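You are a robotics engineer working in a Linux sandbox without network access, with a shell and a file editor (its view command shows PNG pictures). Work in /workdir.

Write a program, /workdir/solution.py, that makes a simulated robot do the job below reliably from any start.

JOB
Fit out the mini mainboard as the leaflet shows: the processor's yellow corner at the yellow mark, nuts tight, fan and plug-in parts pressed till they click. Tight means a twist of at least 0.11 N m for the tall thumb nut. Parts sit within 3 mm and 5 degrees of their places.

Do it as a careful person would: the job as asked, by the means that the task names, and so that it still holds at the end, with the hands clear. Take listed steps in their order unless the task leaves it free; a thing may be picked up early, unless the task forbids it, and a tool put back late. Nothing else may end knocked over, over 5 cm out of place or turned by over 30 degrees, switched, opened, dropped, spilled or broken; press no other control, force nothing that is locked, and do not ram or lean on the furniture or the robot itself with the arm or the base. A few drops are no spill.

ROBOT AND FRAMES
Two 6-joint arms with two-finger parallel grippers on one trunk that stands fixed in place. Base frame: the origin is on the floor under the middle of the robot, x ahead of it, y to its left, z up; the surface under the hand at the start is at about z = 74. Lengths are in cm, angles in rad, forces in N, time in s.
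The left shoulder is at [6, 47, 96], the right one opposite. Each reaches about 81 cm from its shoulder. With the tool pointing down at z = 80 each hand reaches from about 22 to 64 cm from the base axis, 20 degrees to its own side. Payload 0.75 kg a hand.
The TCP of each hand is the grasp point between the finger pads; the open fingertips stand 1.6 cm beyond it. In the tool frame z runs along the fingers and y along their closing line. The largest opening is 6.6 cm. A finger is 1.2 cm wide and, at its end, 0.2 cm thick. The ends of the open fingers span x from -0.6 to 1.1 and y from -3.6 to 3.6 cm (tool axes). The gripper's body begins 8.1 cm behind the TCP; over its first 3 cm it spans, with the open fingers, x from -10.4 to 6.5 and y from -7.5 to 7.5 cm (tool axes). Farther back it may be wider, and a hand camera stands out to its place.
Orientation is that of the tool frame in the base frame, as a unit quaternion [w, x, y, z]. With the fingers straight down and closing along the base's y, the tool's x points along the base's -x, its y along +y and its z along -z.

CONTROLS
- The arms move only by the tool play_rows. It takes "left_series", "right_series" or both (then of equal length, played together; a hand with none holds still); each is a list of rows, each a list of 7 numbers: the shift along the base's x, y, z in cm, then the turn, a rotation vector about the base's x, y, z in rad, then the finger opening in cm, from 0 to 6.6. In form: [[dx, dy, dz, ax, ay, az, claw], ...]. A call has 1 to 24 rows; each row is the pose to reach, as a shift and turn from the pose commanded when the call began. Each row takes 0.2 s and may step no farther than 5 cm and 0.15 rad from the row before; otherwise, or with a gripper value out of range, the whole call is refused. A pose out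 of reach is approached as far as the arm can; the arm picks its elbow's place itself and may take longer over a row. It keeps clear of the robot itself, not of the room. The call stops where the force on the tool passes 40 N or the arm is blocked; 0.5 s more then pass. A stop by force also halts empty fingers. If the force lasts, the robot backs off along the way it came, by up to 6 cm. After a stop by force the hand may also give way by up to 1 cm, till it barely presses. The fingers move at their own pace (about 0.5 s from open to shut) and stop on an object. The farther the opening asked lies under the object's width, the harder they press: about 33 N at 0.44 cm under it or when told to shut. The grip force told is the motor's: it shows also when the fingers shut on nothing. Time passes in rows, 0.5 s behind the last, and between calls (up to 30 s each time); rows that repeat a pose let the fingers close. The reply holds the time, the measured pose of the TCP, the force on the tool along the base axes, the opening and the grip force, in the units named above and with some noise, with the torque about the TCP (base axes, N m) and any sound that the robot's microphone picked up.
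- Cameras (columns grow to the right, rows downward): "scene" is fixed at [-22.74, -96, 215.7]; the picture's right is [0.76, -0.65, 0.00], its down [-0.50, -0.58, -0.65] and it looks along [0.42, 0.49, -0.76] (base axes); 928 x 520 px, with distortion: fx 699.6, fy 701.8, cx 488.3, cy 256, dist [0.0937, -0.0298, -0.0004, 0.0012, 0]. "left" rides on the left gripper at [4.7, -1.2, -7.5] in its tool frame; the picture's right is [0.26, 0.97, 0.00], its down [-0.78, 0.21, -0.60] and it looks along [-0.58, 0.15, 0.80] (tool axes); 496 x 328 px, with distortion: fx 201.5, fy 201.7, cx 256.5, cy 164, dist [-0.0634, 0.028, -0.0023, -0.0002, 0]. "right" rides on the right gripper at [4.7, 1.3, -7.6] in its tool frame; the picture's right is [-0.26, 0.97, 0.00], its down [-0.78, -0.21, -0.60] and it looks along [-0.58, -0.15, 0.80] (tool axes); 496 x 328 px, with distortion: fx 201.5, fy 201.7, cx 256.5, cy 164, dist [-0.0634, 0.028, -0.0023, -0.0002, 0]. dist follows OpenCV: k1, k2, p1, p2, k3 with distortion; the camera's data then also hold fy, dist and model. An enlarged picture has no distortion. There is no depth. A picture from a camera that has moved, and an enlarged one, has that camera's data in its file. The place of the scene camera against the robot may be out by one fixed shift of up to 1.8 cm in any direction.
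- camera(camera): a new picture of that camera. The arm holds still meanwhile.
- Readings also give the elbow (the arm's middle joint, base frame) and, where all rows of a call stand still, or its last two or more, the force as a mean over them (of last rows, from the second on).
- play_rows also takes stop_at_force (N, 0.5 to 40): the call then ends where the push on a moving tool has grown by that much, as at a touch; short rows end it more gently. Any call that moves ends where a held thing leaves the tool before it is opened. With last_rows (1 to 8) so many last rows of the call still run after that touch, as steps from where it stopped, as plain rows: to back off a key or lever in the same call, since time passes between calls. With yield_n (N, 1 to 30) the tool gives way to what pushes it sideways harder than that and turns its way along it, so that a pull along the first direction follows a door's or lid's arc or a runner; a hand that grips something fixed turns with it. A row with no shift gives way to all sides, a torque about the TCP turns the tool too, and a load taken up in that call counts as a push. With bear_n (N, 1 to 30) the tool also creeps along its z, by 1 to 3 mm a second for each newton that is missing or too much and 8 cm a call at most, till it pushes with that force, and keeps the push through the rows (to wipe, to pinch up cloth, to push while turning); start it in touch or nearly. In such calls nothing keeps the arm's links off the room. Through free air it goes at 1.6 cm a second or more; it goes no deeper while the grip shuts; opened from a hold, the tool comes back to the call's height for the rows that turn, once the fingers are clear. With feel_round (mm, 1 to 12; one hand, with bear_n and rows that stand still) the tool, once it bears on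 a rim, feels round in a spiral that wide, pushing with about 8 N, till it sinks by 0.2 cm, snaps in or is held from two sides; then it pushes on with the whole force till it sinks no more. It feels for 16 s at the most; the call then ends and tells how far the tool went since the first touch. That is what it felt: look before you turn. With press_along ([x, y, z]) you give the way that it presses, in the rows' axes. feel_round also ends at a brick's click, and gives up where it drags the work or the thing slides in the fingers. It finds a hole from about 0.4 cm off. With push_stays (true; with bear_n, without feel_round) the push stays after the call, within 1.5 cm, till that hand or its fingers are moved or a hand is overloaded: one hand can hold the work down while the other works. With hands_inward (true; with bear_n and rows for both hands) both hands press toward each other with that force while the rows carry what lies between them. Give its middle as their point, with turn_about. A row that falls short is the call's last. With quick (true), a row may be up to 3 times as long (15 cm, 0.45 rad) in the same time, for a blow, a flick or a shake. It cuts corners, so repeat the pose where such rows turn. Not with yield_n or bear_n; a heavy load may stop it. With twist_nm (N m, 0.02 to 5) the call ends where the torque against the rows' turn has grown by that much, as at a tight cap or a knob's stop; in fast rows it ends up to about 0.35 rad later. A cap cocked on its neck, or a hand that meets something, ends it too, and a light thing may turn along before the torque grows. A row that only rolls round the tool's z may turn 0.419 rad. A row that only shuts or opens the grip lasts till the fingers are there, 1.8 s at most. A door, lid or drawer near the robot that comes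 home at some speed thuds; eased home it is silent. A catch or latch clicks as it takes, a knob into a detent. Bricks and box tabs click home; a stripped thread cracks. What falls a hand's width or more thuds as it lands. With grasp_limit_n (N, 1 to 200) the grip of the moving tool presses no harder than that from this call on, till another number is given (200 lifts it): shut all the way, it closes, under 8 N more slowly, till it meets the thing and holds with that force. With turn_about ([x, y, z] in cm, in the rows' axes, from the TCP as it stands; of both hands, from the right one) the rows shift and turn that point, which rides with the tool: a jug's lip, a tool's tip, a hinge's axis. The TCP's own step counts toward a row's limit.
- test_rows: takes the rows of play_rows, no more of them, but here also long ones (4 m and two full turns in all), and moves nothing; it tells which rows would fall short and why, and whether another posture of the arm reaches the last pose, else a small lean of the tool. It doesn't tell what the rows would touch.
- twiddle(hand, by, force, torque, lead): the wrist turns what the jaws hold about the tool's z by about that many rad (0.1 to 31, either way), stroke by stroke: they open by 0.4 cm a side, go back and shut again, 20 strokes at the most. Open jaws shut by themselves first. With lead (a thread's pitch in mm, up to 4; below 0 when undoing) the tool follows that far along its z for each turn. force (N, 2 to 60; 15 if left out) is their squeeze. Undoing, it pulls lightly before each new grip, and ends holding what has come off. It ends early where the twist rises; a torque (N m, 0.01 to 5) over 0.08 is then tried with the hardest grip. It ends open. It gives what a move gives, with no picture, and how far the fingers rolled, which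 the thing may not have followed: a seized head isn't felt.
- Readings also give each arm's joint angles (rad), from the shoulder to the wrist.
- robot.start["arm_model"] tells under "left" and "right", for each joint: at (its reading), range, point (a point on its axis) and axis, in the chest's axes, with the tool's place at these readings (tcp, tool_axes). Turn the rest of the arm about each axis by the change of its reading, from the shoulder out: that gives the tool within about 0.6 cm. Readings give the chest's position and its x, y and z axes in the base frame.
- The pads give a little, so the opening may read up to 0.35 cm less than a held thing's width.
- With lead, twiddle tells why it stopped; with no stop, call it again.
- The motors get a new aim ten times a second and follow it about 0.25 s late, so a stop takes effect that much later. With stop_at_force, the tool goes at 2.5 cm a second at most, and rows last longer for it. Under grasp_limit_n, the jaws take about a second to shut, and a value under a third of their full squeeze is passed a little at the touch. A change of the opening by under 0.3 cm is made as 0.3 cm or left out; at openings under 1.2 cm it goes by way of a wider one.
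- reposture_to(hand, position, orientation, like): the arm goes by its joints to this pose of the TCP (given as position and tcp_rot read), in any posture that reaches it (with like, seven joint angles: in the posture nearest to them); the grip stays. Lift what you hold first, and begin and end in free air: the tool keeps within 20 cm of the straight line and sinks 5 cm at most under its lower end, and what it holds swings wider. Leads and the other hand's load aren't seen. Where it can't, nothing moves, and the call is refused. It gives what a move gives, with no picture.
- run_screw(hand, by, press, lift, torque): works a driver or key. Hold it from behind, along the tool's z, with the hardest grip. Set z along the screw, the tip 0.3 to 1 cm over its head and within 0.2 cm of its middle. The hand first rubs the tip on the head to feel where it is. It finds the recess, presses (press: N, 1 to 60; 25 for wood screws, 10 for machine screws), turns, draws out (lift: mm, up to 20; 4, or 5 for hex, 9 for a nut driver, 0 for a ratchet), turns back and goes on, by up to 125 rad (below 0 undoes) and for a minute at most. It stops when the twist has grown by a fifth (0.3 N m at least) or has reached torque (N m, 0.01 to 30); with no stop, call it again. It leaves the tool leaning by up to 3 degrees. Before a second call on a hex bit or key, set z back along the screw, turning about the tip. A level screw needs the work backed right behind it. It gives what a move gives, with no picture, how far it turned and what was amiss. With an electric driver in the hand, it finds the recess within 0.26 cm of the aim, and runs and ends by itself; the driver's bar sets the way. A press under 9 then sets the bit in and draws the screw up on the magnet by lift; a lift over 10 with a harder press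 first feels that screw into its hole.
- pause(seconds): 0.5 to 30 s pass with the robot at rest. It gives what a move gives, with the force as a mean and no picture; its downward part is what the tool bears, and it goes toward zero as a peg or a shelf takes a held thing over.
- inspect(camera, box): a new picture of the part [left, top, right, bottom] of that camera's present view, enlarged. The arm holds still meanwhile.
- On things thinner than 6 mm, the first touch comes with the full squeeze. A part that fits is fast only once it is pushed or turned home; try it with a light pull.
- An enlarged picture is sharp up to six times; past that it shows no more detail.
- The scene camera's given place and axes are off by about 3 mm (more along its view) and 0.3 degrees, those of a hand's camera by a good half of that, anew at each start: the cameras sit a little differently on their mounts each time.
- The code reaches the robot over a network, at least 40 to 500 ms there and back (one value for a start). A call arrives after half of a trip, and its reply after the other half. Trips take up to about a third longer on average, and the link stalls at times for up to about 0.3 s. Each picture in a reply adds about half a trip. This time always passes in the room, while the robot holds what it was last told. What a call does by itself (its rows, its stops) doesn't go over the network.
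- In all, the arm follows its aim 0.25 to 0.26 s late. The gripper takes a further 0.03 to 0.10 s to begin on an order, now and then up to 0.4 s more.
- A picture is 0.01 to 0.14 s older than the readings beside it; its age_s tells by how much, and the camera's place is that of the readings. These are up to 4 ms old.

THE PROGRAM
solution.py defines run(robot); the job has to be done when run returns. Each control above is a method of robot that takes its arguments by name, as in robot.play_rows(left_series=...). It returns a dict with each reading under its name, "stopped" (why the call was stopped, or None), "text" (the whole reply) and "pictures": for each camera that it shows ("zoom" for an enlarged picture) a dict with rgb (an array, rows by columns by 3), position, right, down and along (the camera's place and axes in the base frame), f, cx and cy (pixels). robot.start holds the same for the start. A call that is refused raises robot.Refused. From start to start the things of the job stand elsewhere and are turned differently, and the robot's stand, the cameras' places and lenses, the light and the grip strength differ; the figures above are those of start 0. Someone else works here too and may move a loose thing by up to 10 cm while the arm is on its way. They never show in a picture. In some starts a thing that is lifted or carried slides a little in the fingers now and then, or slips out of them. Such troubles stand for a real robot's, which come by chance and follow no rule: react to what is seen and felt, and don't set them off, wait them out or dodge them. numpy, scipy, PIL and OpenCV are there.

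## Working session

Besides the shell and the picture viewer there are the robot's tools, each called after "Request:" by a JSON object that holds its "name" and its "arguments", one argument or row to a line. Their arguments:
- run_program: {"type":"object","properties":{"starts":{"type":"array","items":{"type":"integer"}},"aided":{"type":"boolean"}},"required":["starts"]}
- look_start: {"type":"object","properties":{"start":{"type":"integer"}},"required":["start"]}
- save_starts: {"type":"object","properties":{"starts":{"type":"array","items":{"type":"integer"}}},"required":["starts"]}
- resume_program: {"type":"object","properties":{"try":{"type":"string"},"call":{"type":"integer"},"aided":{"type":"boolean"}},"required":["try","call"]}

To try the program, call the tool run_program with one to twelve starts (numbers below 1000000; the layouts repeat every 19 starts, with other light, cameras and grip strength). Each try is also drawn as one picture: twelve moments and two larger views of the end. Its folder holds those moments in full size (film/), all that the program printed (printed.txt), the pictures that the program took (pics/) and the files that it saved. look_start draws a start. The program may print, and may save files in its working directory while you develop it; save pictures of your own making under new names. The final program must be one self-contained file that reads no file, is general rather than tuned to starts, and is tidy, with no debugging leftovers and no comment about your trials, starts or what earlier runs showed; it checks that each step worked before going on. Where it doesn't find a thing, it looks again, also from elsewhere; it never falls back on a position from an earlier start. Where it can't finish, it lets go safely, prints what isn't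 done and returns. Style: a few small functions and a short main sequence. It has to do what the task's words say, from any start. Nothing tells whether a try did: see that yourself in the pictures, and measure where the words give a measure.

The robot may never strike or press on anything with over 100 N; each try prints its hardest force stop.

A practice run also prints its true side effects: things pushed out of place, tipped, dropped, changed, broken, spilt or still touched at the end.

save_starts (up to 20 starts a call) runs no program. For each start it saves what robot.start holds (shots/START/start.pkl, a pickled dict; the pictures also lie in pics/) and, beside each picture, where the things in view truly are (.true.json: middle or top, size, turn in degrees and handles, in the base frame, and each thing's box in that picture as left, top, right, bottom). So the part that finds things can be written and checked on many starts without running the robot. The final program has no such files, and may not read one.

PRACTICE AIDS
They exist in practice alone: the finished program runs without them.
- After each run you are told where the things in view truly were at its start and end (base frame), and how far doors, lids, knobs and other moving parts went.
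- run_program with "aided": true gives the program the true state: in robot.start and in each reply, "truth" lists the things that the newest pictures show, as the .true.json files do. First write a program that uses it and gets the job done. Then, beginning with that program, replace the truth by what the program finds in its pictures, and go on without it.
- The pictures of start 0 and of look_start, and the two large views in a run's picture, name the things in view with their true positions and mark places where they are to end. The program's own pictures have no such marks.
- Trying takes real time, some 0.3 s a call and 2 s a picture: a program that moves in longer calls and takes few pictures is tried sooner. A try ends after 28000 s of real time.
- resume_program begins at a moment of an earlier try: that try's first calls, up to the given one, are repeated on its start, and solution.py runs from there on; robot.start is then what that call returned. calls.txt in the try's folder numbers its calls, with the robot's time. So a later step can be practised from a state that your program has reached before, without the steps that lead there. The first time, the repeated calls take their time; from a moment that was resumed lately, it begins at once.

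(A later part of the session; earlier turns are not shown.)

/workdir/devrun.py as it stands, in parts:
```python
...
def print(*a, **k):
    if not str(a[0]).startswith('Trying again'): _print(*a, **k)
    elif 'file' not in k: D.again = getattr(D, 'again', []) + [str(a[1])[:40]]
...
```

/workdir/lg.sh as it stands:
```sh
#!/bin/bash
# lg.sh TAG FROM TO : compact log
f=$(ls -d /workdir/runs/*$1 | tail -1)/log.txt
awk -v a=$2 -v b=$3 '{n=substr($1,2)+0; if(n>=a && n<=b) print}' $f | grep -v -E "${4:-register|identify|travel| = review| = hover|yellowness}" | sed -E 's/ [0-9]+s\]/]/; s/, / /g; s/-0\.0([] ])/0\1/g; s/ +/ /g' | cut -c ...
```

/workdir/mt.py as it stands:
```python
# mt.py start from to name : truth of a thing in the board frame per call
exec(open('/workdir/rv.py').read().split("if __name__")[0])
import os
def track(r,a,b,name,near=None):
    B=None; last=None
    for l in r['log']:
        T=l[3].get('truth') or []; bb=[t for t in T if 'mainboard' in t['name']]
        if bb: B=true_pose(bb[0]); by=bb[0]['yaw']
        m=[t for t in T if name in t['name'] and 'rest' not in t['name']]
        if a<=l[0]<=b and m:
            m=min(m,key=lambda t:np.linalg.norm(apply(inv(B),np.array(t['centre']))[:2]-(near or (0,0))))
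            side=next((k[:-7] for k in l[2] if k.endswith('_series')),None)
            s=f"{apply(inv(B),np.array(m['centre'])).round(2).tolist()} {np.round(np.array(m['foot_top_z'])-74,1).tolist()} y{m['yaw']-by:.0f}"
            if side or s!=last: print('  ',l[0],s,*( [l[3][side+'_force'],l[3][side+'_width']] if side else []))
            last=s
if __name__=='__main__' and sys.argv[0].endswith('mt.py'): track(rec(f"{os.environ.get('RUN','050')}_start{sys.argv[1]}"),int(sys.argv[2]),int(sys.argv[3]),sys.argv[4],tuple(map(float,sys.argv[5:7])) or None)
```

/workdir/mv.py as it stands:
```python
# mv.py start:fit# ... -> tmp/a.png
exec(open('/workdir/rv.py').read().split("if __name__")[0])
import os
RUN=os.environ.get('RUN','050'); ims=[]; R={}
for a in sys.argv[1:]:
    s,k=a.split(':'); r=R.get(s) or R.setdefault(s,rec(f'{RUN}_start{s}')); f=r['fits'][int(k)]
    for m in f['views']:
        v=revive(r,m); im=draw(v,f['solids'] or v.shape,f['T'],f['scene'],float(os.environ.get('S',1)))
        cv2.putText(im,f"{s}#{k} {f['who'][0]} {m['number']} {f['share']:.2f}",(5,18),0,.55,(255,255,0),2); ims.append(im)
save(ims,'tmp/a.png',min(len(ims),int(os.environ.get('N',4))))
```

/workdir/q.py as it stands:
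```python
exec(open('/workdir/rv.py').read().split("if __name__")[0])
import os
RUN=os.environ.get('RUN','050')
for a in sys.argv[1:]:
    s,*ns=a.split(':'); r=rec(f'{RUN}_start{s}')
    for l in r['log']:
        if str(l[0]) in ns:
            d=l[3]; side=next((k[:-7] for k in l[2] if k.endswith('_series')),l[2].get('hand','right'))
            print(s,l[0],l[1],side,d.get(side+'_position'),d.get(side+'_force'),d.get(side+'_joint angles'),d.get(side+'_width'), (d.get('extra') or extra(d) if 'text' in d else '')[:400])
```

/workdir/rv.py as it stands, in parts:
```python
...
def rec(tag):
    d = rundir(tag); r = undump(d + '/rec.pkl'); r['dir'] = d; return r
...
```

```bash
cd /workdir; RUN=052 python3 mt.py 69 132 165 memory 5 0.8; sed -n 1,200p src/3_shapes.py
```

```text
   132 [5.01, 0.81, 4.7] [3.0, 6.4] y0
   133 [5.1, 0.11, 4.5] [2.4, 6.5] y-1 [-3.0, -2.3, 0.3] 0.59
   134 [5.1, 0.21, 5.3] [3.3, 7.4] y-1 [0.3, 0.2, -1.4] 0.59
   135 [5.1, 0.21, 4.5] [2.5, 6.5] y-1 [-0.2, -0.1, 0.6] 0.59
   136 [5.01, 0.41, 3.8] [1.8, 5.9] y-1 [-3.7, -1.4, 0.2] 0.59
   137 [4.91, 0.81, 3.9] [1.8, 6.0] y-1 [-8.4, -3.9, 2.3] 0.59
   138 [4.91, 0.81, 3.8] [1.8, 5.8] y-1 [-2.9, -0.1, 2.1] 0.59
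   139 [5.01, 0.81, 3.7] [1.7, 5.7] y-1 [-3.8, -1.0, 4.7] 0.59
   140 [5.01, 0.81, 3.7] [1.7, 5.7] y-1 [1.1, 0.0, 7.5] 0.59
   141 [5.01, 0.81, 3.7] [1.7, 5.7] y-1 [-1.1, 0.0, 2.3] 0.59
   146 [5.01, 0.81, 4.9] [3.3, 6.6] y-1 [5.2, 2.4, -1.8] 0.59
   147 [5.01, 0.81, 4.9] [3.2, 6.6] y-1
   151 [5.11, 0.31, 4.6] [2.5, 6.6] y-1 [-2.8, -3.0, -0.2] 0.59
   152 [5.0, 0.21, 4.5] [2.4, 6.6] y-1 [-0.4, -0.7, 0.3] 0.59
   153 [5.01, 0.31, 4.6] [2.5, 6.7] y-1 [-0.8, 0.0, 1.9] 0.59
   154 [5.01, 0.41, 3.8] [1.8, 5.9] y-1 [-2.9, -1.9, 1.3] 0.59
   155 [5.0, 1.0, 3.8] [1.7, 5.9] y0 [-7.1, -3.1, 1.8] 0.59
   156 [4.9, 1.0, 3.8] [1.7, 5.8] y0 [-1.2, 0.8, 3.4] 0.59
   157 [4.9, 1.0, 3.7] [1.6, 5.8] y0 [-4.1, -1.2, 6.3] 0.59
   158 [5.0, 1.0, 3.7] [1.6, 5.8] y0 [0.1, -1.1, 7.3] 0.59
   159 [5.0, 1.0, 3.8] [1.7, 5.9] y0 [-1.5, -2.5, 0.3] 0.59
   164 [5.0, 1.0, 4.9] [3.2, 6.5] y0 [3.8, 2.2, -1.6] 0.59
TABLE = 74.0
GREEN, WHITE, DARK, BLACK = (.41, .6, .47), (1.42, 1.39, 1.37), (.44, .45, .46), (.2, .2, .2)
YELLOW, METAL, DULL = (1.5, 1.35, .6), (1.15, 1.13, 1.1), (.62, .62, .62)
WOOD, DARK_WOOD = ((1.2, .93, .63), (.62, .47, .33)), ((.92, .72, .5), (.6, .43, .27))
PURPLE = (.66, .5, .9), (.38, .29, .52)
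CORNERS = [(-1, -1), (-1, 1), (1, 1), (1, -1)]
SOCKET = np.array([-2.2, 1.2])
STUDS = [SOCKET + 3.75 * np.array(corner) for corner in CORNERS]
SLOTS, PEGS = (5., 7.3), (-7.2, -2.4, 2.4, 7.2)


def mark(x, y, leg, z):
    return prism([(x, y), (x + leg, y), (x, y + leg)], z, z + .005, YELLOW)


def board_shape():
    z, mirror, plastic = 1.36, (.22, .37, .29), (.33, .33, .34)
    shape = [box(0, 0, 9.29, 9.29, 0, .57, DARK, (.28, .28, .28), cut=.3), box(0, 0, 8.48, 8.48, 1.15, z, GREEN, cut=.1),
             mark(-5.3, -1.15, .92, z), box(5.9, -7.75, 1.5, .45, z, 2.43, WHITE, DULL),
             box(*SOCKET, 1.92, 1.92, z, 1.5, WHITE), box(*SOCKET, 1.745, 1.745, z, 1.505, (1.05, .88, .42)),
             *rim(*SOCKET, 1.92, 1.92, .2, z, 1.69, WHITE, (.75, .75, .75)),
             box(2.6, -6.2, 1.54, 1.54, z, 1.745, WHITE, DULL), box(-7.2, 1.2, 1.04, 1.64, z, 1.85, plastic, BLACK),
             box(-3.6, -6.2, 4.23, 1.33, z, 1.75, plastic, BLACK)]
    for x in SLOTS:
        shape += [box(x, .8, .34, 6.7, z, 2.01, (.3, .3, .3), (.13, .13, .13))]
        shape += [box(x, .8 + end, .335, .245, z, 2.24, WHITE, DULL) for end in (-6.945, 6.945)]
    for x, half, top in (-6.6, .79, 2.72), (-4.5, .74, 2.82), (-2.4, .79, 2.02), (-.21, .73, 2.82), (1.99, .58, 2.32):
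        shape += [box(x, 7.65, half, .84, z, top, METAL, mirror)]
    shape += [drum(-4.39 + .8 * k, 5.79, .27, z, 2.16, METAL, mirror, n=10) for k in range(6)]
    shape += [drum(8 * i, 8 * j, .24, z, 1.54, METAL, n=10) for i, j in CORNERS]
    return shape + [drum(*stud, .2, z, 3.88, METAL, DULL, n=10) for stud in STUDS]


def cooler_shape():
    shape = [box(0, 0, 2.7, 2.58, .46, .8, DULL, DULL), box(0, 0, 1.5, 1.5, 0, .46)]
    shape += [box(x, 0, .07, 2.58, .8, 2.79, METAL, (.55, .55, .55)) for x in np.linspace(-2.63, 2.63, 14)]
    for i, j in CORNERS:
        x, y = (i + j) / 2, (i - j) / 2
        shape += [box(2.65 * x, 2.65 * y, .09 + 1.3 * abs(y), .09 + 1.3 * abs(x), 2.4, 3.02, METAL, DULL),
                  drum(3.75 * i, 3.75 * j, .69, .46, .62, METAL, DULL),
                  drum(3.75 * i, 3.75 * j, .25, .62, .625, (.4, .4, .4), n=12),
                  prism([(i * (a + s), j * (a - s)) for a in (2, 3.45) for s in (-.34, .34)], .46, .619, METAL, DULL)]
    return shape


def finger_shape(width, grow=0, colour=(.18, .18, .18)):
    """Both fingers in the tool frame; `grow` thickens them."""
    rings = [[(i * (half + grow), y + width / 2, z + grow) for i in (-1, 1) for y in (inner - grow, outer + grow)]
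             for z, half, inner, outer in FINGER_LEVELS]
    return [Solid(apply(FINGERS, np.vstack(part) * (1, side, 1)), shade, shade)
            for part, shade in ((rings[:2], colour), (rings[1:], None)) for side in (-1, 1)]


def hidden(solids, grow):
    """The same solids, a little larger, to stand for a thing whose pose isn't sure."""
    return [Solid(s.corners + grow * np.sign(s.corners - s.middle)) for s in solids]


FINGERS, TIP = pose((.27, 0, .2), Y * .063), 1.44
FINGER_LEVELS = np.array([(TIP, .5, 0, .18), (-3.7, 1.9, .48, 2.45), (-4.5, 2.7, .72, 2.64), (-5.25, 2.75, .72, 2.64),
                          (-7.4, 1.8, .95, 2.6)])  # height, half width, inner face, outer face
GRIPPER = [box(5.25, 0, 1.3, 3, -9.2, -6.8), box(0, 0, 2.6, 7.5, -10.5, -8.1), box(-4, 0, 6.5, 5, -14, -10.5),
           box(0, 0, 3.5, 4, -24, -10.5)]
PLATFORM_EDGE, PLATFORM_TOP = 19.5, 84.5  # of the robot's own body, with the distance that the arms keep from it
BENCH = ([box(0, 0, 300, 300, -2, -.5, (1, 1, 1))], pose(Z * TABLE))
TABLE_DEPTH, TABLE_HALF = 49.2, 49.2
BOARD = board_shape()
SHAPES = {
    'processor': [box(0, 0, 1.88, 1.88, 0, .135, (.38, .63, .46)),
                  box(0, 0, 1.58, 1.58, .135, .58, (1.3, 1.28, 1.25), (.45, .6, .5), cut=.11), mark(-1.425, -1.425, 1.275, .58)],
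    'heat sink': [box(0, 0, 1.3, 1.3, 0, .5, (.7, .5, .15), (.5, .38, .14))]
    + [box(x, 0, .06, 1.3, .5, 1.69, (1.15, .9, .33), (.5, .35, .1)) for x in np.linspace(-1.24, 1.24, 9)],
    'drive': [box(0, 0, 3.99, 1.09, 0, .35, (.18, .28, .23)), box(0, 0, 3.76, 1.1, .35, .7, (.1, .2, .48), (.2, .3, .55))]
    + [box(0, y, 3.76, .06, .7, 1.2, (.38, .55, .96), (.15, .27, .55)) for y in np.linspace(-1.04, 1.04, 7)],
    'radio': [box(0, 0, .8, 1.4, 0, .62, *PURPLE), box(0, 0, .67, 1.085, .62, 1.21, *PURPLE),
              box(0, 0, .495, .795, 1.25, 1.255, (1.28,) * 3)],
    'spacer': [drum(0, 0, .615, 0, 1.2, (1.42, .87, .48), (.8, .45, .25)),
               drum(0, 0, .24, -.005, 1.205, (.48, .2, .08), (.48, .2, .08), n=12)],
    'cooler': cooler_shape(),
    'nut': [drum(0, 0, .54, 0, 2.1, (.27, .27, .29), BLACK), drum(0, 0, .985, 2.1, 3.3, (.33, .34, .38), BLACK)],
    'fan': [box(0, 0, 2.5, 2.5, 0, 1.2, (.38, .38, .39), (.25, .25, .26), cut=.25), drum(0, 0, 2.3, 1.2, 1.205),
            drum(0, 0, .85, 1.2, 1.21, (1.25, 1.25, 1.25))]
    + [drum(2.065 * i, 2.065 * j, .155, 1.2, 1.205, (.09, .09, .09), n=10) for i, j in CORNERS],
    'memory': [Solid([(i * x, j * y, z) for x, y, z in ((.34, 6.35, .68), (.34, 6.35, 3.1), (.2, 6.15, 3.3)) for i, j in CORNERS],
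                     (1., .3, .35), (.52, .14, .15)), box(0, 0, .07, 6.65, 0, .68, (1., .8, .4), (.4, .34, .12))],
    'board': BOARD,
    'leaflet': [Solid([(x, y, z) for y in (-20.9, 20.9) for x, z in ((0, 0), (15.2, 26.4), (18.6, 0))], WHITE, WHITE)],
    'memory rack': [box(0, 0, 3.24, 5.7, 0, .55, *DARK_WOOD)]
    + [box(2.1 * i, 4.45 * j, .6, .9, .55, 1.2, *DARK_WOOD) for i, j in CORNERS],
    'peg rack': [box(0, 0, 1.42, 8.83, 0, .74, *WOOD)] + [drum(0, y, .18, .74, 1.85, *WOOD, n=8) for y in PEGS],
    'stand': [box(0, 0, 2.5, 2.5, 0, .5, *WOOD), box(0, 0, 1.6, 1.6, .5, 1.39)],
}
```

```bash
cd /workdir; RUN=052 python3 mv.py 69:60 69:68
```

```text
(no output)
```

View /workdir/tmp/a.png

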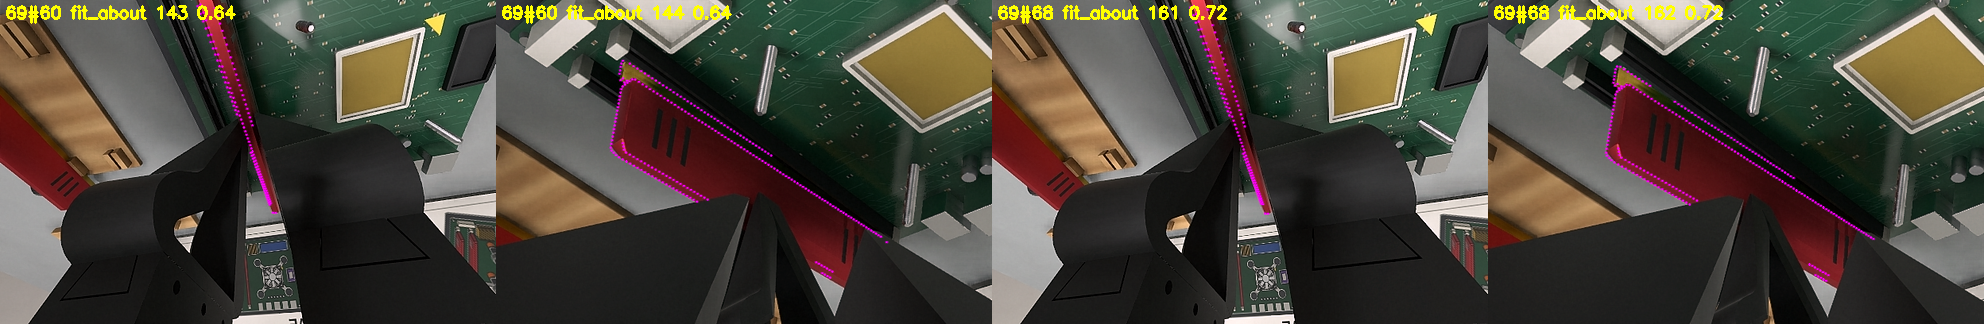

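```bash
cd /workdir; sed -n '/^def tuck/,/^def insert/p' src_050/9b_seat.py; for d in runs/050_start* runs/049_start*; do echo $d $(awk '/====== fit_part memory/{f=1} f' $d/log.txt | grep -E "misplacement|= sunk_in|HEARD" | sed -E 's/.*-> \(([0-9.]+) ([0-9.-]+)\)/\1,\2/; s/.*= sunk_in/ /; s/.*HEARD/H/' | tr '\n' ' ' | cut -c1-300); done
```

```text
def tuck(hand, goal, part, short):
    """Sets the far end of a memory module into its slot, slides it up to the slot's end and lowers the near end."""
    way = np.sign(goal[:3, 1] @ outward(hand, goal @ inv(hand.held.T)))
    toe = pose(Y * way * 6.65)

    def slanted(along, height, slant):
        return goal @ toe @ pose((0, way * along, height), -X * way * slant) @ inv(toe)

    peck(hand, slanted(-.45, 0, .055), part, short, toe)
    for along, slant in (.25, .055), (.2, 0):
        hand.go(slanted(along, .26, slant) @ inv(hand.held.T), .12)
    return (hand.pose @ hand.held.T - goal)[:3, 3]


def sunk_in(world, hand, seat, part):
    """Takes a part that seems to have entered farther in, and tells whether it truly is in."""
    if part.free:
        hand.wanted = hand.q
        hand.go(shifted(world.board @ seat @ inv(hand.held.T), Z * part.free), .3)
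        return (hand.pose @ hand.held.T - world.board @ seat)[2, 3] < (part.free + part.inside) / 2
    hand.push(-Z * (10 if part.clicks else 5))
    hand.push(-Z * 3)
    fit_held(world, hand, close_views(world, hand, hand.held.solids, seat))
    return misplacement(hand.held.solids, world.board @ seat, hand.pose @ hand.held.T)[1] < part.inside + .03


def shortfall(attempt):
    return .11 + CHANCE.normal() * min(.02 * attempt, .06)


def insert(world, hand, step, place):
runs/050_start59 0.086,0.519 False 2.063,-0.038 True 0.006,0.215 H H H H H H H H
runs/050_start60 0.174,0.531 False H H H 0.168,0.493 False H H H H H
runs/050_start62 H 0.482,-0.091 True 0.065,0.288 0.012,0.018 H H H H H H H H
runs/050_start63 0.297,0.719 False 0.692,-0.164 True 0.018,0.309 H H 0.446,-0.139 True H H H H H H
runs/050_start64
runs/050_start65 0.150,0.490 False 0.142,0.482 False 0.226,0.511 False 0.569,-0.144 True 0.074,0.157 0.154,0.503 False 0.395,-0.122 True 0.239,0.007 0.105,0.462 False
runs/050_start66 0.426,-0.061 True 0.003,0.188 H H H H H H H H
runs/050_start67
runs/050_start69
runs/050_start71 0.432,-0.090 True 0.174,0.156 0.448,-0.089 True 0.033,0.213
runs/050_start72 H H 0.161,0.449 False 0.054,0.641 False H
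runs/050_start77 0.238,0.485 False 0.186,0.788 False 0.137,0.571 False 0.258,0.503 False 0.006,0.722 False
runs/049_start57
runs/049_start58
runs/049_start61 H H H H H 0.342,0.178 True 0.014,0.191 H H
```

```bash
cd /workdir; for d in runs/052_start*; do echo $d $(grep -E "misplacement" $d/log.txt | sed -E 's/.* t([0-9]+)> -> \(([0-9.]+) ([0-9.-]+)\)/\1:\2,\3/' | head -14| tr '\n' ' ' | cut -c1-300); done
```

```text
runs/052_start57 4:0.074,0.862 4:0.070,0.968 4:0.054,1.081 3:0.087,0.767 4:0.063,0.824 4:0.057,0.819 3:0.071,0.738 4:0.069,0.846 4:0.067,0.899 4:0.087,1.126 4:0.097,1.054 4:0.061,1.062 4:0.075,0.948 4:0.073,0.910
runs/052_start58 4:0.042,0.983 4:0.093,0.919 4:0.077,0.953 4:0.029,0.918 4:0.035,0.941 4:0.035,0.925 4:0.135,0.912 4:0.111,0.952 4:0.161,0.879 3:0.081,0.780 4:0.089,0.882 4:0.132,0.928 4:0.202,0.916 4:0.033,0.945
runs/052_start59 2:0.078,0.601 0:0.088,0.391 1:0.064,0.417 0:0.023,0.056 0:0.709,1.137 1:0.276,1.201 4:0.479,1.514 4:0.401,1.276 2:0.203,1.220 1:0.217,1.211 2:0.032,1.240 3:0.312,1.416 2:0.774,1.498
runs/052_start60 4:0.082,0.975 4:0.086,0.962 4:0.088,0.923 3:0.091,0.763 3:0.099,0.889 3:0.100,0.709 3:0.081,0.973 4:0.050,1.014 3:0.097,0.901 3:0.120,0.850 3:0.077,0.940 4:0.051,1.051 2:0.085,0.862 3:0.061,0.923
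runs/052_start61 3:0.034,0.801 4:0.097,0.786 4:0.079,0.832 3:0.126,0.881 4:0.036,0.780 4:0.043,0.862 4:0.080,0.861 4:0.038,0.837 4:0.048,0.870 4:0.046,0.899 4:0.078,0.985 4:0.045,0.916 4:0.046,0.855 2:0.080,0.638
runs/052_start62 1:0.772,0.202 0:0.098,0.374 1:0.073,0.221 0:0.762,1.146 1:0.611,1.146 1:0.324,1.229 0:1.658,0.194 1:1.391,0.202 1:1.560,0.171 1:1.215,0.229 0:0.703,1.144 0:0.296,1.196 0:0.510,1.181 3:0.134,0.733
runs/052_start63 3:0.118,0.736 4:0.076,1.058 3:0.113,0.814 3:0.093,0.797 2:0.120,0.694 3:0.097,0.878 4:0.090,0.880 3:0.094,0.892 2:0.089,0.614 4:0.086,0.809 3:0.091,0.824 4:0.076,0.877 3:0.617,0.681 1:0.626,0.172
runs/052_start64 3:0.189,0.944 1:0.283,0.726 1:0.235,0.635 1:0.293,0.558 2:0.187,0.653 3:0.078,0.671 2:0.150,0.593 2:0.084,0.591 2:0.452,0.711 0:0.524,0.170 2:0.394,0.707 2:0.252,0.808 2:0.081,0.801 3:0.067,0.897
runs/052_start65 3:0.052,0.775 3:0.056,0.792 3:0.055,0.726 4:0.031,0.832 4:0.037,0.877 1:0.106,0.457 4:0.044,0.854 0:0.188,0.472 3:1.557,7.703 1:1.157,4.579 3:1.320,7.585 0:1.172,3.154 4:0.070,0.853 4:0.032,0.822
runs/052_start66 4:0.035,0.834 5:0.069,0.981 4:0.042,0.785 2:0.108,0.703 4:0.066,0.787 4:0.119,0.771 4:0.082,0.783 4:0.049,0.824 3:0.041,0.687 4:0.050,0.845 4:0.054,0.754 4:0.049,0.842 1:0.203,0.482 2:0.097,0.448
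runs/052_start67 4:0.061,1.062 4:0.057,1.057 4:0.061,0.984 4:0.069,1.003 4:0.074,0.973 4:0.144,1.008 4:0.069,1.017 4:0.077,0.989 4:0.073,1.050 4:0.071,0.992 4:0.094,1.016 5:0.066,1.063 4:0.074,1.025 4:0.070,0.982
runs/052_start69 3:0.069,0.883 4:0.047,1.085 4:0.071,1.036 4:0.040,1.085 4:0.115,0.955 4:0.051,1.076 4:0.073,1.038 4:0.108,1.024 4:0.101,1.044 4:0.100,1.059 4:0.059,0.998 4:0.076,1.022 4:0.085,0.983 4:0.089,0.998
```

```bash
cd /workdir; for s in 65 77; do awk '/====== fit_part memory/{f=1} f' runs/050_start$s/log.txt | grep -E "peck|tuck|misplacement|push" | head -16 | sed -E 's/ [0-9]+s\]/]/; s/ +/ /g' | cut -c1-150; done
```

```text
[964] peck right <45.76 -3.85 75.87 y92 t3> 0.067 <-0.00 -6.65 -0.00 y0 t0> -> [-0.128, -0.07, 0.245]
[966] tuck right <46.20 -3.84 75.51 y92 t0> 0.067 -> [0.002, 0.137, 0.459]
[967] push [-0.0, -0.0, -10.0] moved [-0.04, -0.01, -0.11] read [0.0, 0.2, 7.4] 
[968] push [-0.0, -0.0, -3.0] moved [0.01, -0.01, 0.01] read [1.9, 4.9, 4.4] 
[972] misplacement () <46.16 -3.82 75.50 y92 t0> <46.15 -3.67 75.97 y92 t0> -> (0.150 0.490)
[986] peck right <45.73 -3.86 75.89 y92 t3> 0.184 <-0.00 -6.65 -0.00 y0 t0> -> [-0.038, 0.132, 0.423]
[988] tuck right <46.17 -3.84 75.52 y92 t0> 0.184 -> [0.061, 0.178, 0.515]
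[995] peck right <45.69 -3.83 75.87 y92 t3> 0.146 <-0.00 -6.65 -0.00 y0 t0> -> [0.159, 0.119, 0.394]
[997] tuck right <46.13 -3.81 75.51 y92 t0> 0.146 -> [-0.008, 0.183, 0.521]
[1004] peck right <45.65 -3.83 75.88 y92 t3> 0.059 <-0.00 -6.65 -0.00 y0 t0> -> [0.042, 0.027, 0.339]
[1006] tuck right <46.09 -3.81 75.51 y92 t0> 0.059 -> [-0.097, 0.221, 0.493]
[1015] peck right <45.63 -3.99 75.86 y92 t3> 0.127 <-0.00 -6.65 -0.00 y0 t0> -> [-0.106, 0.049, 0.191]
[1017] tuck right <46.07 -3.97 75.49 y92 t0> 0.127 -> [-0.05, 0.24, 0.613]
[1026] peck right <45.59 -3.92 75.88 y92 t3> 0.134 <-0.00 -6.65 -0.00 y0 t0> -> [0.091, 0.069, 0.234]
[1028] tuck right <46.03 -3.91 75.51 y92 t0> 0.134 -> [0.123, 0.23, 0.523]
[1037] peck right <45.60 -3.88 75.89 y92 t3> 0.112 <-0.00 -6.65 -0.00 y0 t0> -> [-0.018, 0.02, 0.103]
[1592] peck left <47.50 7.87 75.93 y-1 t3> 0.164 <-0.00 -6.65 -0.00 y0 t0> -> [-0.028, 0.035, 0.301]
[1594] tuck left <47.49 7.43 75.57 y-1 t0> 0.164 -> [0.306, 0.11, 0.404]
[1595] push [-0.0, -0.0, -10.0] moved [-0.02, 0.03, -0.01] read [-3.5, 3.5, 9.5] 
[1596] push [-0.0, -0.0, -3.0] moved [-0.0, 0.03, -0.0] read [0.6, 0.0, 2.5] 
[1600] misplacement () <47.50 7.48 75.55 y-1 t0> <47.73 7.46 76.02 y-2 t0> -> (0.238 0.485)
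[1609] peck left <47.48 8.02 75.94 y-1 t3> 0.100 <-0.00 -6.65 -0.00 y0 t0> -> [0.01, -0.007, 0.282]
[1611] tuck left <47.47 7.58 75.57 y-1 t0> 0.100 -> [0.229, 0.082, 0.469]
[1618] peck left <47.48 8.01 75.98 y-1 t3> 0.101 <-0.00 -6.65 -0.00 y0 t0> -> [0.051, -0.014, 0.269]
[1620] tuck left <47.47 7.57 75.61 y-1 t0> 0.101 -> [0.288, 0.092, 0.485]
[1629] peck left <47.52 8.01 75.97 y-1 t3> 0.132 <-0.00 -6.65 -0.00 y0 t0> -> [0.028, -0.002, 0.204]
[1631] tuck left <47.51 7.57 75.61 y-1 t0> 0.132 -> [0.17, 0.079, 0.54]
[1642] peck left <47.45 8.02 75.97 y-1 t3> 0.128 <-0.00 -6.65 -0.00 y0 t0> -> [0.049, -0.06, 0.425]
[1644] tuck left <47.44 7.58 75.60 y-1 t0> 0.128 -> [0.141, 0.012, 0.76]
[1663] peck left <47.41 8.13 75.98 y-1 t3> 0.137 <-0.00 -6.65 -0.00 y0 t0> -> [-0.065, -0.132, 0.502]
[1665] tuck left <47.40 7.69 75.61 y-1 t0> 0.137 -> [0.216, 0.051, 0.603]
[1675] peck left <47.46 8.09 75.96 y-1 t3> 0.011 <-0.00 -6.65 -0.00 y0 t0> -> [-0.005, 0.09, 0.13]
```

```bash
cd /workdir; for s in 59 62 64 66 63; do echo == $s; grep -B3 -E "!! (peck|inspect|travel|settle|line_up|insert Setback the right)|\*\* .*stopped" runs/052_start$s/log.txt | grep -v "register\|^--" | head -7 | sed -E 's/ [0-9]+s\]/]/; s/ +/ /g' | cut -c1-210; done
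```

```text
== 59
[202] fit#67 inspect memory [200, 201] share 0.01 moved [0.02, 0.01, 0.0] [-0.5, -0.1, -0.1]
[202] misplacement () <52.91 1.24 75.50 y-94 t0> <52.92 1.25 75.50 y-94 t0> -> (0.023 0.056)
[202] !! inspect Setback the memory doesn't sit on its seat
[306] fit#128 fit_about memory [304, 305] share 0.58 moved [0.02, 0.0, 0.0] [-0.2, -0.2, 0.1]
[315] settle right <49.46 0.82 80.05 y-5 t20> 0.150 -> [-0.509, -0.287, -0.293]
[315] !! peck Setback the memory didn't get to its place over the seat
== 62
[179] fit#74 inspect memory [177, 178] share 0.10 moved [-0.03, 0.07, -0.05] [0.7, -0.8, 0.2]
[179] misplacement () <49.67 -6.18 75.51 y-90 t0> <49.66 -6.13 75.65 y-90 t1> -> (0.073 0.221)
[179] !! inspect Setback the memory doesn't sit on its seat
[402] fit#172 fit_about memory [400, 401] share 0.67 moved [0.01, 0.02, 0.01] [-0.5, -0.1, -0.2]
[411] settle right <49.51 -6.43 80.71 y-180 t3> 0.150 -> [-0.524, -0.505, -0.941]
[411] !! peck Setback the memory didn't get to its place over the seat
[496] fit#215 fit_about memory [494, 495] share 0.63 moved [-0.01, -0.0, 0.01] [0.2, 0.1, -0.1]
== 64
[206] fit#90 fit_about memory [204, 205] share 0.56 moved [-0.0, 0.02, -0.03] [0.1, -0.2, 0.1]
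[215] settle right <39.31 4.90 80.39 y90 t4> 0.150 -> [-0.339, -0.498, -1.325]
[215] !! peck Setback the memory didn't get to its place over the seat
[425] fit#188 fit_about memory [423, 424] share 0.59 moved [-0.01, 0.04, -0.01] [0.2, 0.3, -0.1]
[434] settle right <39.52 4.81 80.46 y89 t6> 0.150 -> [-0.061, -0.085, 0.593]
[434] !! peck Setback the memory didn't get to its place over the seat
[747] fit#358 fit_about memory [745, 746] share 0.45 moved [-0.01, 0.13, 0.28] [0.4, 0.5, -0.1]
== 66
[463] fit#190 fit_about memory [461, 462] share 0.81 moved [0.02, -0.01, 0.03] [0.3, -0.2, 0.0]
[472] settle right <46.33 -2.92 80.18 y-2 t4> 0.150 -> [-0.388, -0.457, -0.879]
[472] !! peck Setback the memory didn't get to its place over the seat
== 63
[397] line_up right <5.00 0.80 1.50 y180 t0> 1.610 True
[398] ** stopped in row 5 (right hand): the held thing left the tool; the commanded pose is now the measured one
[398] !! line_up Setback the right arm was stopped: stopped in row 5 (right hand): the held thing left the tool; the commanded pose is now the measured one
```

```bash
cd /workdir; RUN=052 python3 mt.py 59 180 203 memory 5 0.8 | tail -8;  RUN=052 python3 mt.py 64 200 216 memory 5 0.8 | tail -12; RUN=052 python3 mv.py 59:67 62:74 64:90; ./lg.sh 052_start64 195 215 | tail -12
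```

```text
   192 [5.47, 0.79, 3.4] [1.8, 5.1] y0 [4.5, -4.3, 20.3] 0.0
   193 [5.96, -0.59, 2.4] [2.0, 2.7] y126 [-0.6, -4.8, 13.4] 0.0
   194 [5.96, -0.59, 2.4] [2.0, 2.7] y-19 [1.7, 0.9, 30.3] 0.0
   195 [5.96, -0.59, 2.4] [2.0, 2.7] y-17 [-1.4, 3.2, 37.1] 0.0
   196 [5.96, -0.59, 2.4] [2.0, 2.7] y163 [-2.5, 3.4, -0.3] 0.0
   197 [5.95, -0.49, 2.4] [2.0, 2.7] y160 [-0.8, 0.3, -0.8] 0.0
   198 [5.95, -0.49, 2.4] [2.0, 2.7] y160 [2.9, -3.5, -1.0] 3.99
   203 [5.95, -0.49, 2.4] [2.0, 2.7] y160 [0.8, -1.5, -0.9] 3.99
   205 [4.7, 0.6, 4.4] [2.7, 6.2] y180
   206 [4.8, 0.6, 4.4] [2.7, 6.2] y180
   207 [4.6, 0.0, 4.0] [2.0, 6.1] y180 [2.0, 0.8, 1.0] 0.58
   208 [4.3, -0.6, 3.5] [1.4, 5.7] y179 [3.2, 6.0, -0.1] 0.58
   209 [4.5, -0.4, 3.8] [1.7, 5.9] y180 [0.8, 0.8, 0.1] 0.58
   210 [4.4, -0.5, 4.0] [1.8, 6.2] y180 [1.0, 1.1, 0.3] 0.58
   211 [4.5, -0.3, 4.2] [2.1, 6.3] y180 [-1.6, -1.5, 0.9] 0.58
   212 [4.4, -0.4, 4.2] [2.0, 6.3] y180 [1.1, 1.7, 0.6] 0.58
   213 [4.5, -0.2, 4.2] [2.1, 6.3] y180 [-1.0, -1.4, 0.7] 0.58
   214 [4.3, -0.5, 3.5] [1.4, 5.7] y180 [2.0, 3.7, -0.2] 0.58
   215 [4.4, -0.4, 3.2] [1.4, 5.0] y180 [1.6, 3.7, 2.0] 0.6
   216 [4.4, -0.5, 3.5] [1.6, 5.3] y180 [-0.8, 0.7, -0.7] 1.24
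[195] tuck right <39.63 6.15 75.49 y0 t0> 0.038 -> None
[195] sunk_in right <5.00 0.80 1.50 y0 t0>
[196] push [0 0 -10.0] moved [-0.01 0.01 0.0] read [-0.6 -1.0 9.9] 
[197] push [0 0 -3.0] moved [0.0 -0.03 0.01] read [2.2 2.0 2.3] 
[201] fit#86 fit_about memory [199 200] share 0.69 moved [0 0.01 0.02] [1.9 0 -0.8]
[201] misplacement () <39.66 6.14 75.50 y0 t0> <39.46 6.17 75.97 y-1 t1> -> (0.293 0.558)
[201] = sunk_in False
[201] line_up right <5.00 0.80 1.50 y0 t0> 1.610 False
[206] fit#90 fit_about memory [204 205] share 0.56 moved [0 0.02 -0.03] [0.1 -0.2 0.1]
[215] settle right <39.31 4.90 80.39 y90 t4> 0.150 -> [-0.339 -0.498 -1.325]
[215] !! peck Setback the memory didn't get to its place over the seat
[215] withdraw 
```

View /workdir/tmp/a.png

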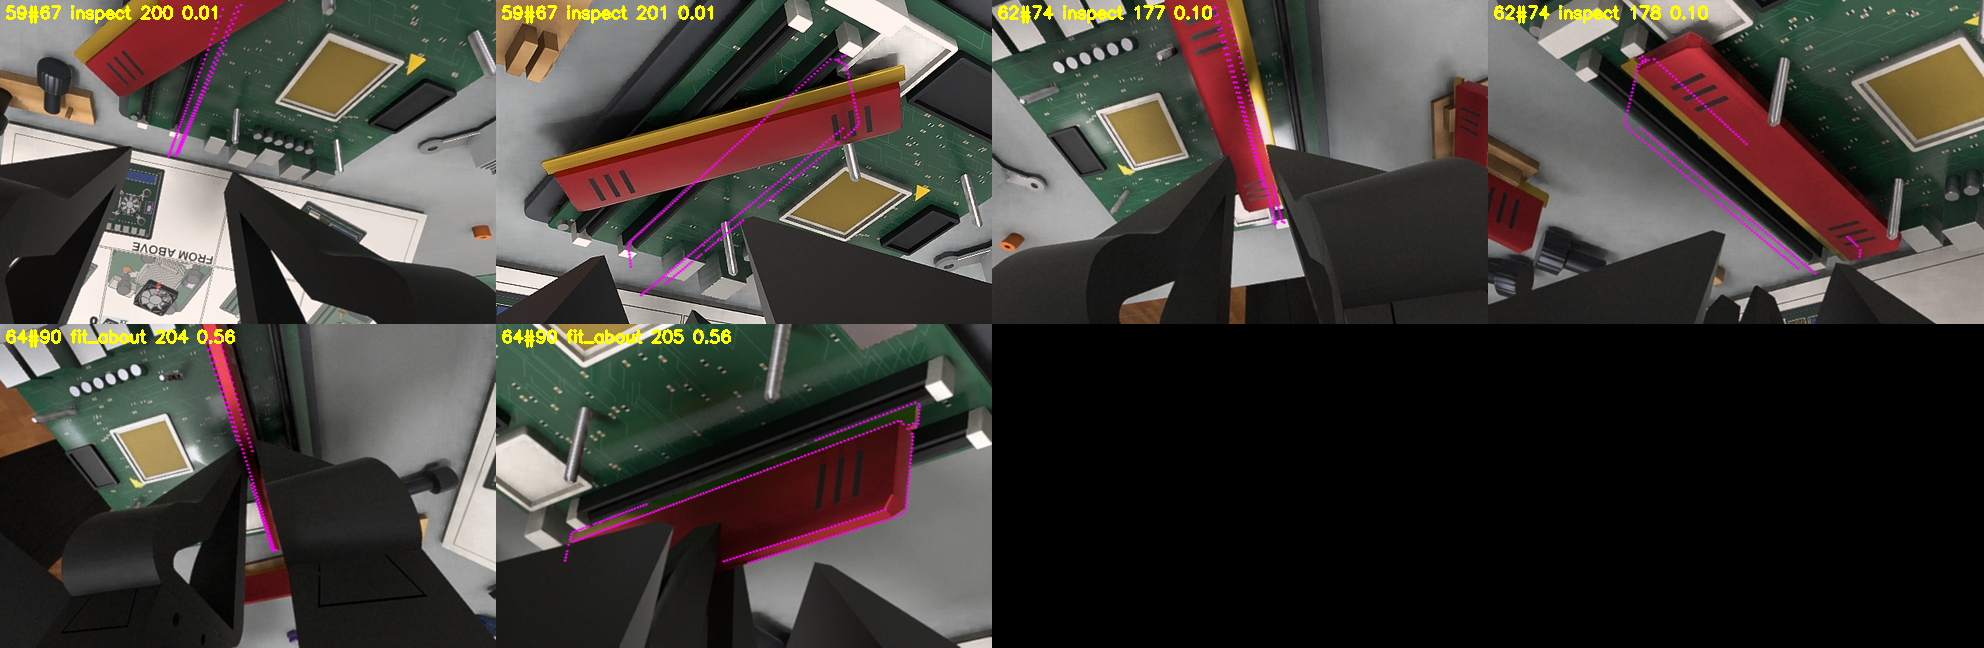

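```bash
cd /workdir; cat > q4.py <<'E'
exec(open('/workdir/rv.py').read().split("if __name__")[0])
import os
for a in sys.argv[1:]:
    s,lo,hi=a.split(':'); r=rec(f"{os.environ.get('RUN','052')}_start{s}"); print(a)
    for p in r['plays']:
        if int(lo)<=p['n']<=int(hi):
            f=lambda v:str((v*1000).round().astype(int).tolist())
            print(p['n'],'want-q0',f(p['path'][-1]-p['q0']),'aim-want',f(p['aim']-p['path'][-1]),'q-want',f(p['q']-p['path'][-1]),'trim',f(p['trim']))
    print('q',p['q'].round(2))
E
python3 q4.py 64:202:215 62:403:411; python3 q.py 64:208:208 | cut -c1-600
```

```text
64:202:215
202 want-q0 [-7, -28, 19, 10, 0, -21] aim-want [-6, -45, -1, 6, -2, -7] q-want [2, -10, 35, -1, -13, 1] trim [-1, -2, 1, 3, -1, -2]
207 want-q0 [6, 93, -193, -32, 139, 13] aim-want [4, -23, 5, 0, -12, 3] q-want [-1, -70, 156, 4, -89, -5] trim [-1, -2, 1, 3, -1, -2]
208 want-q0 [1, 56, -156, -4, 102, 6] aim-want [1, -22, 31, -2, -11, 5] q-want [-1, -50, 159, 0, -80, 1] trim [0, 25, -25, 1, 25, 0]
209 want-q0 [1, 63, -159, 0, 66, -2] aim-want [1, -22, 31, 0, -11, -3] q-want [0, -59, 142, 0, -66, 1] trim [0, 25, -25, 1, 25, 0]
210 want-q0 [0, 46, -142, 0, 79, -1] aim-want [0, -22, 31, 1, -11, -2] q-want [0, -44, 130, 0, -59, 0] trim [0, 25, -25, 1, 25, 0]
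211 want-q0 [0, 57, -130, 0, 46, 0] aim-want [0, -22, 31, 1, -11, -1] q-want [0, -54, 119, 1, -52, -2] trim [0, 25, -25, 1, 25, 0]
212 want-q0 [0, 41, -119, -1, 65, 2] aim-want [0, -22, 31, 0, -11, 3] q-want [-1, -35, 107, 1, -49, -1] trim [0, 25, -25, 1, 25, 1]
213 want-q0 [1, 48, -107, -1, 36, 1] aim-want [1, -22, 31, 0, -11, 1] q-want [-1, -57, 126, 1, -56, -1] trim [0, 25, -25, 1, 25, 1]
214 want-q0 [1, 44, -126, -1, 69, 1] aim-want [1, -22, 31, 0, -11, 1] q-want [-1, -41, 141, 0, -71, -1] trim [0, 25, -25, 0, 25, 1]
215 want-q0 [1, 54, -141, -1, 58, 1] aim-want [1, -22, 31, 0, -11, 1] q-want [0, -56, 155, 2, -75, -1] trim [0, 25, -25, 0, 25, 1]
q [ 0.49 -0.54  2.23 -0.1   1.28  0.54]
62:403:411
403 want-q0 [-15, 125, -235, 34, 152, -11] aim-want [-1, -25, 24, 6, -19, -7] q-want [-4, -72, 151, 0, -79, 0] trim [4, 18, -23, 3, 12, -2]
404 want-q0 [4, 59, -151, 0, 92, 0] aim-want [11, -19, 26, 4, -8, -1] q-want [3, -43, 116, -1, -45, 0] trim [6, 25, -25, 3, 25, -2]
405 want-q0 [-3, 56, -116, 1, 32, 0] aim-want [1, -19, 26, 4, -8, -2] q-want [-3, -64, 164, -4, -74, -1] trim [6, 25, -25, 3, 25, -2]
406 want-q0 [3, 51, -164, 4, 87, 1] aim-want [12, -19, 26, 8, -8, 1] q-want [3, -43, 120, 1, -50, 3] trim [7, 25, -25, 5, 25, -1]
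407 want-q0 [-3, 56, -120, -1, 37, -3] aim-want [2, -19, 26, 4, -8, -6] q-want [2, -46, 97, 4, -33, -2] trim [7, 25, -25, 5, 25, -1]
408 want-q0 [-2, 33, -97, -4, 46, 2] aim-want [2, -19, 26, 0, -8, 4] q-want [3, -43, 121, 0, -55, 2] trim [6, 25, -25, 3, 25, -1]
409 want-q0 [-3, 56, -121, 0, 42, -2] aim-want [2, -19, 26, 4, -8, -4] q-want [-2, -52, 138, -1, -55, 4] trim [6, 25, -25, 3, 25, -1]
410 want-q0 [2, 39, -138, 1, 68, -4] aim-want [10, -19, 26, 4, -8, -7] q-want [-2, -43, 144, 5, -64, 0] trim [7, 25, -25, 4, 25, -3]
411 want-q0 [2, 56, -144, -5, 51, 0] aim-want [10, -19, 26, 1, -8, -3] q-want [-1, -59, 151, 2, -61, -1] trim [7, 25, -25, 4, 25, -3]
q [ 0.5  -0.55  2.23 -0.14  1.29  0.56]
```

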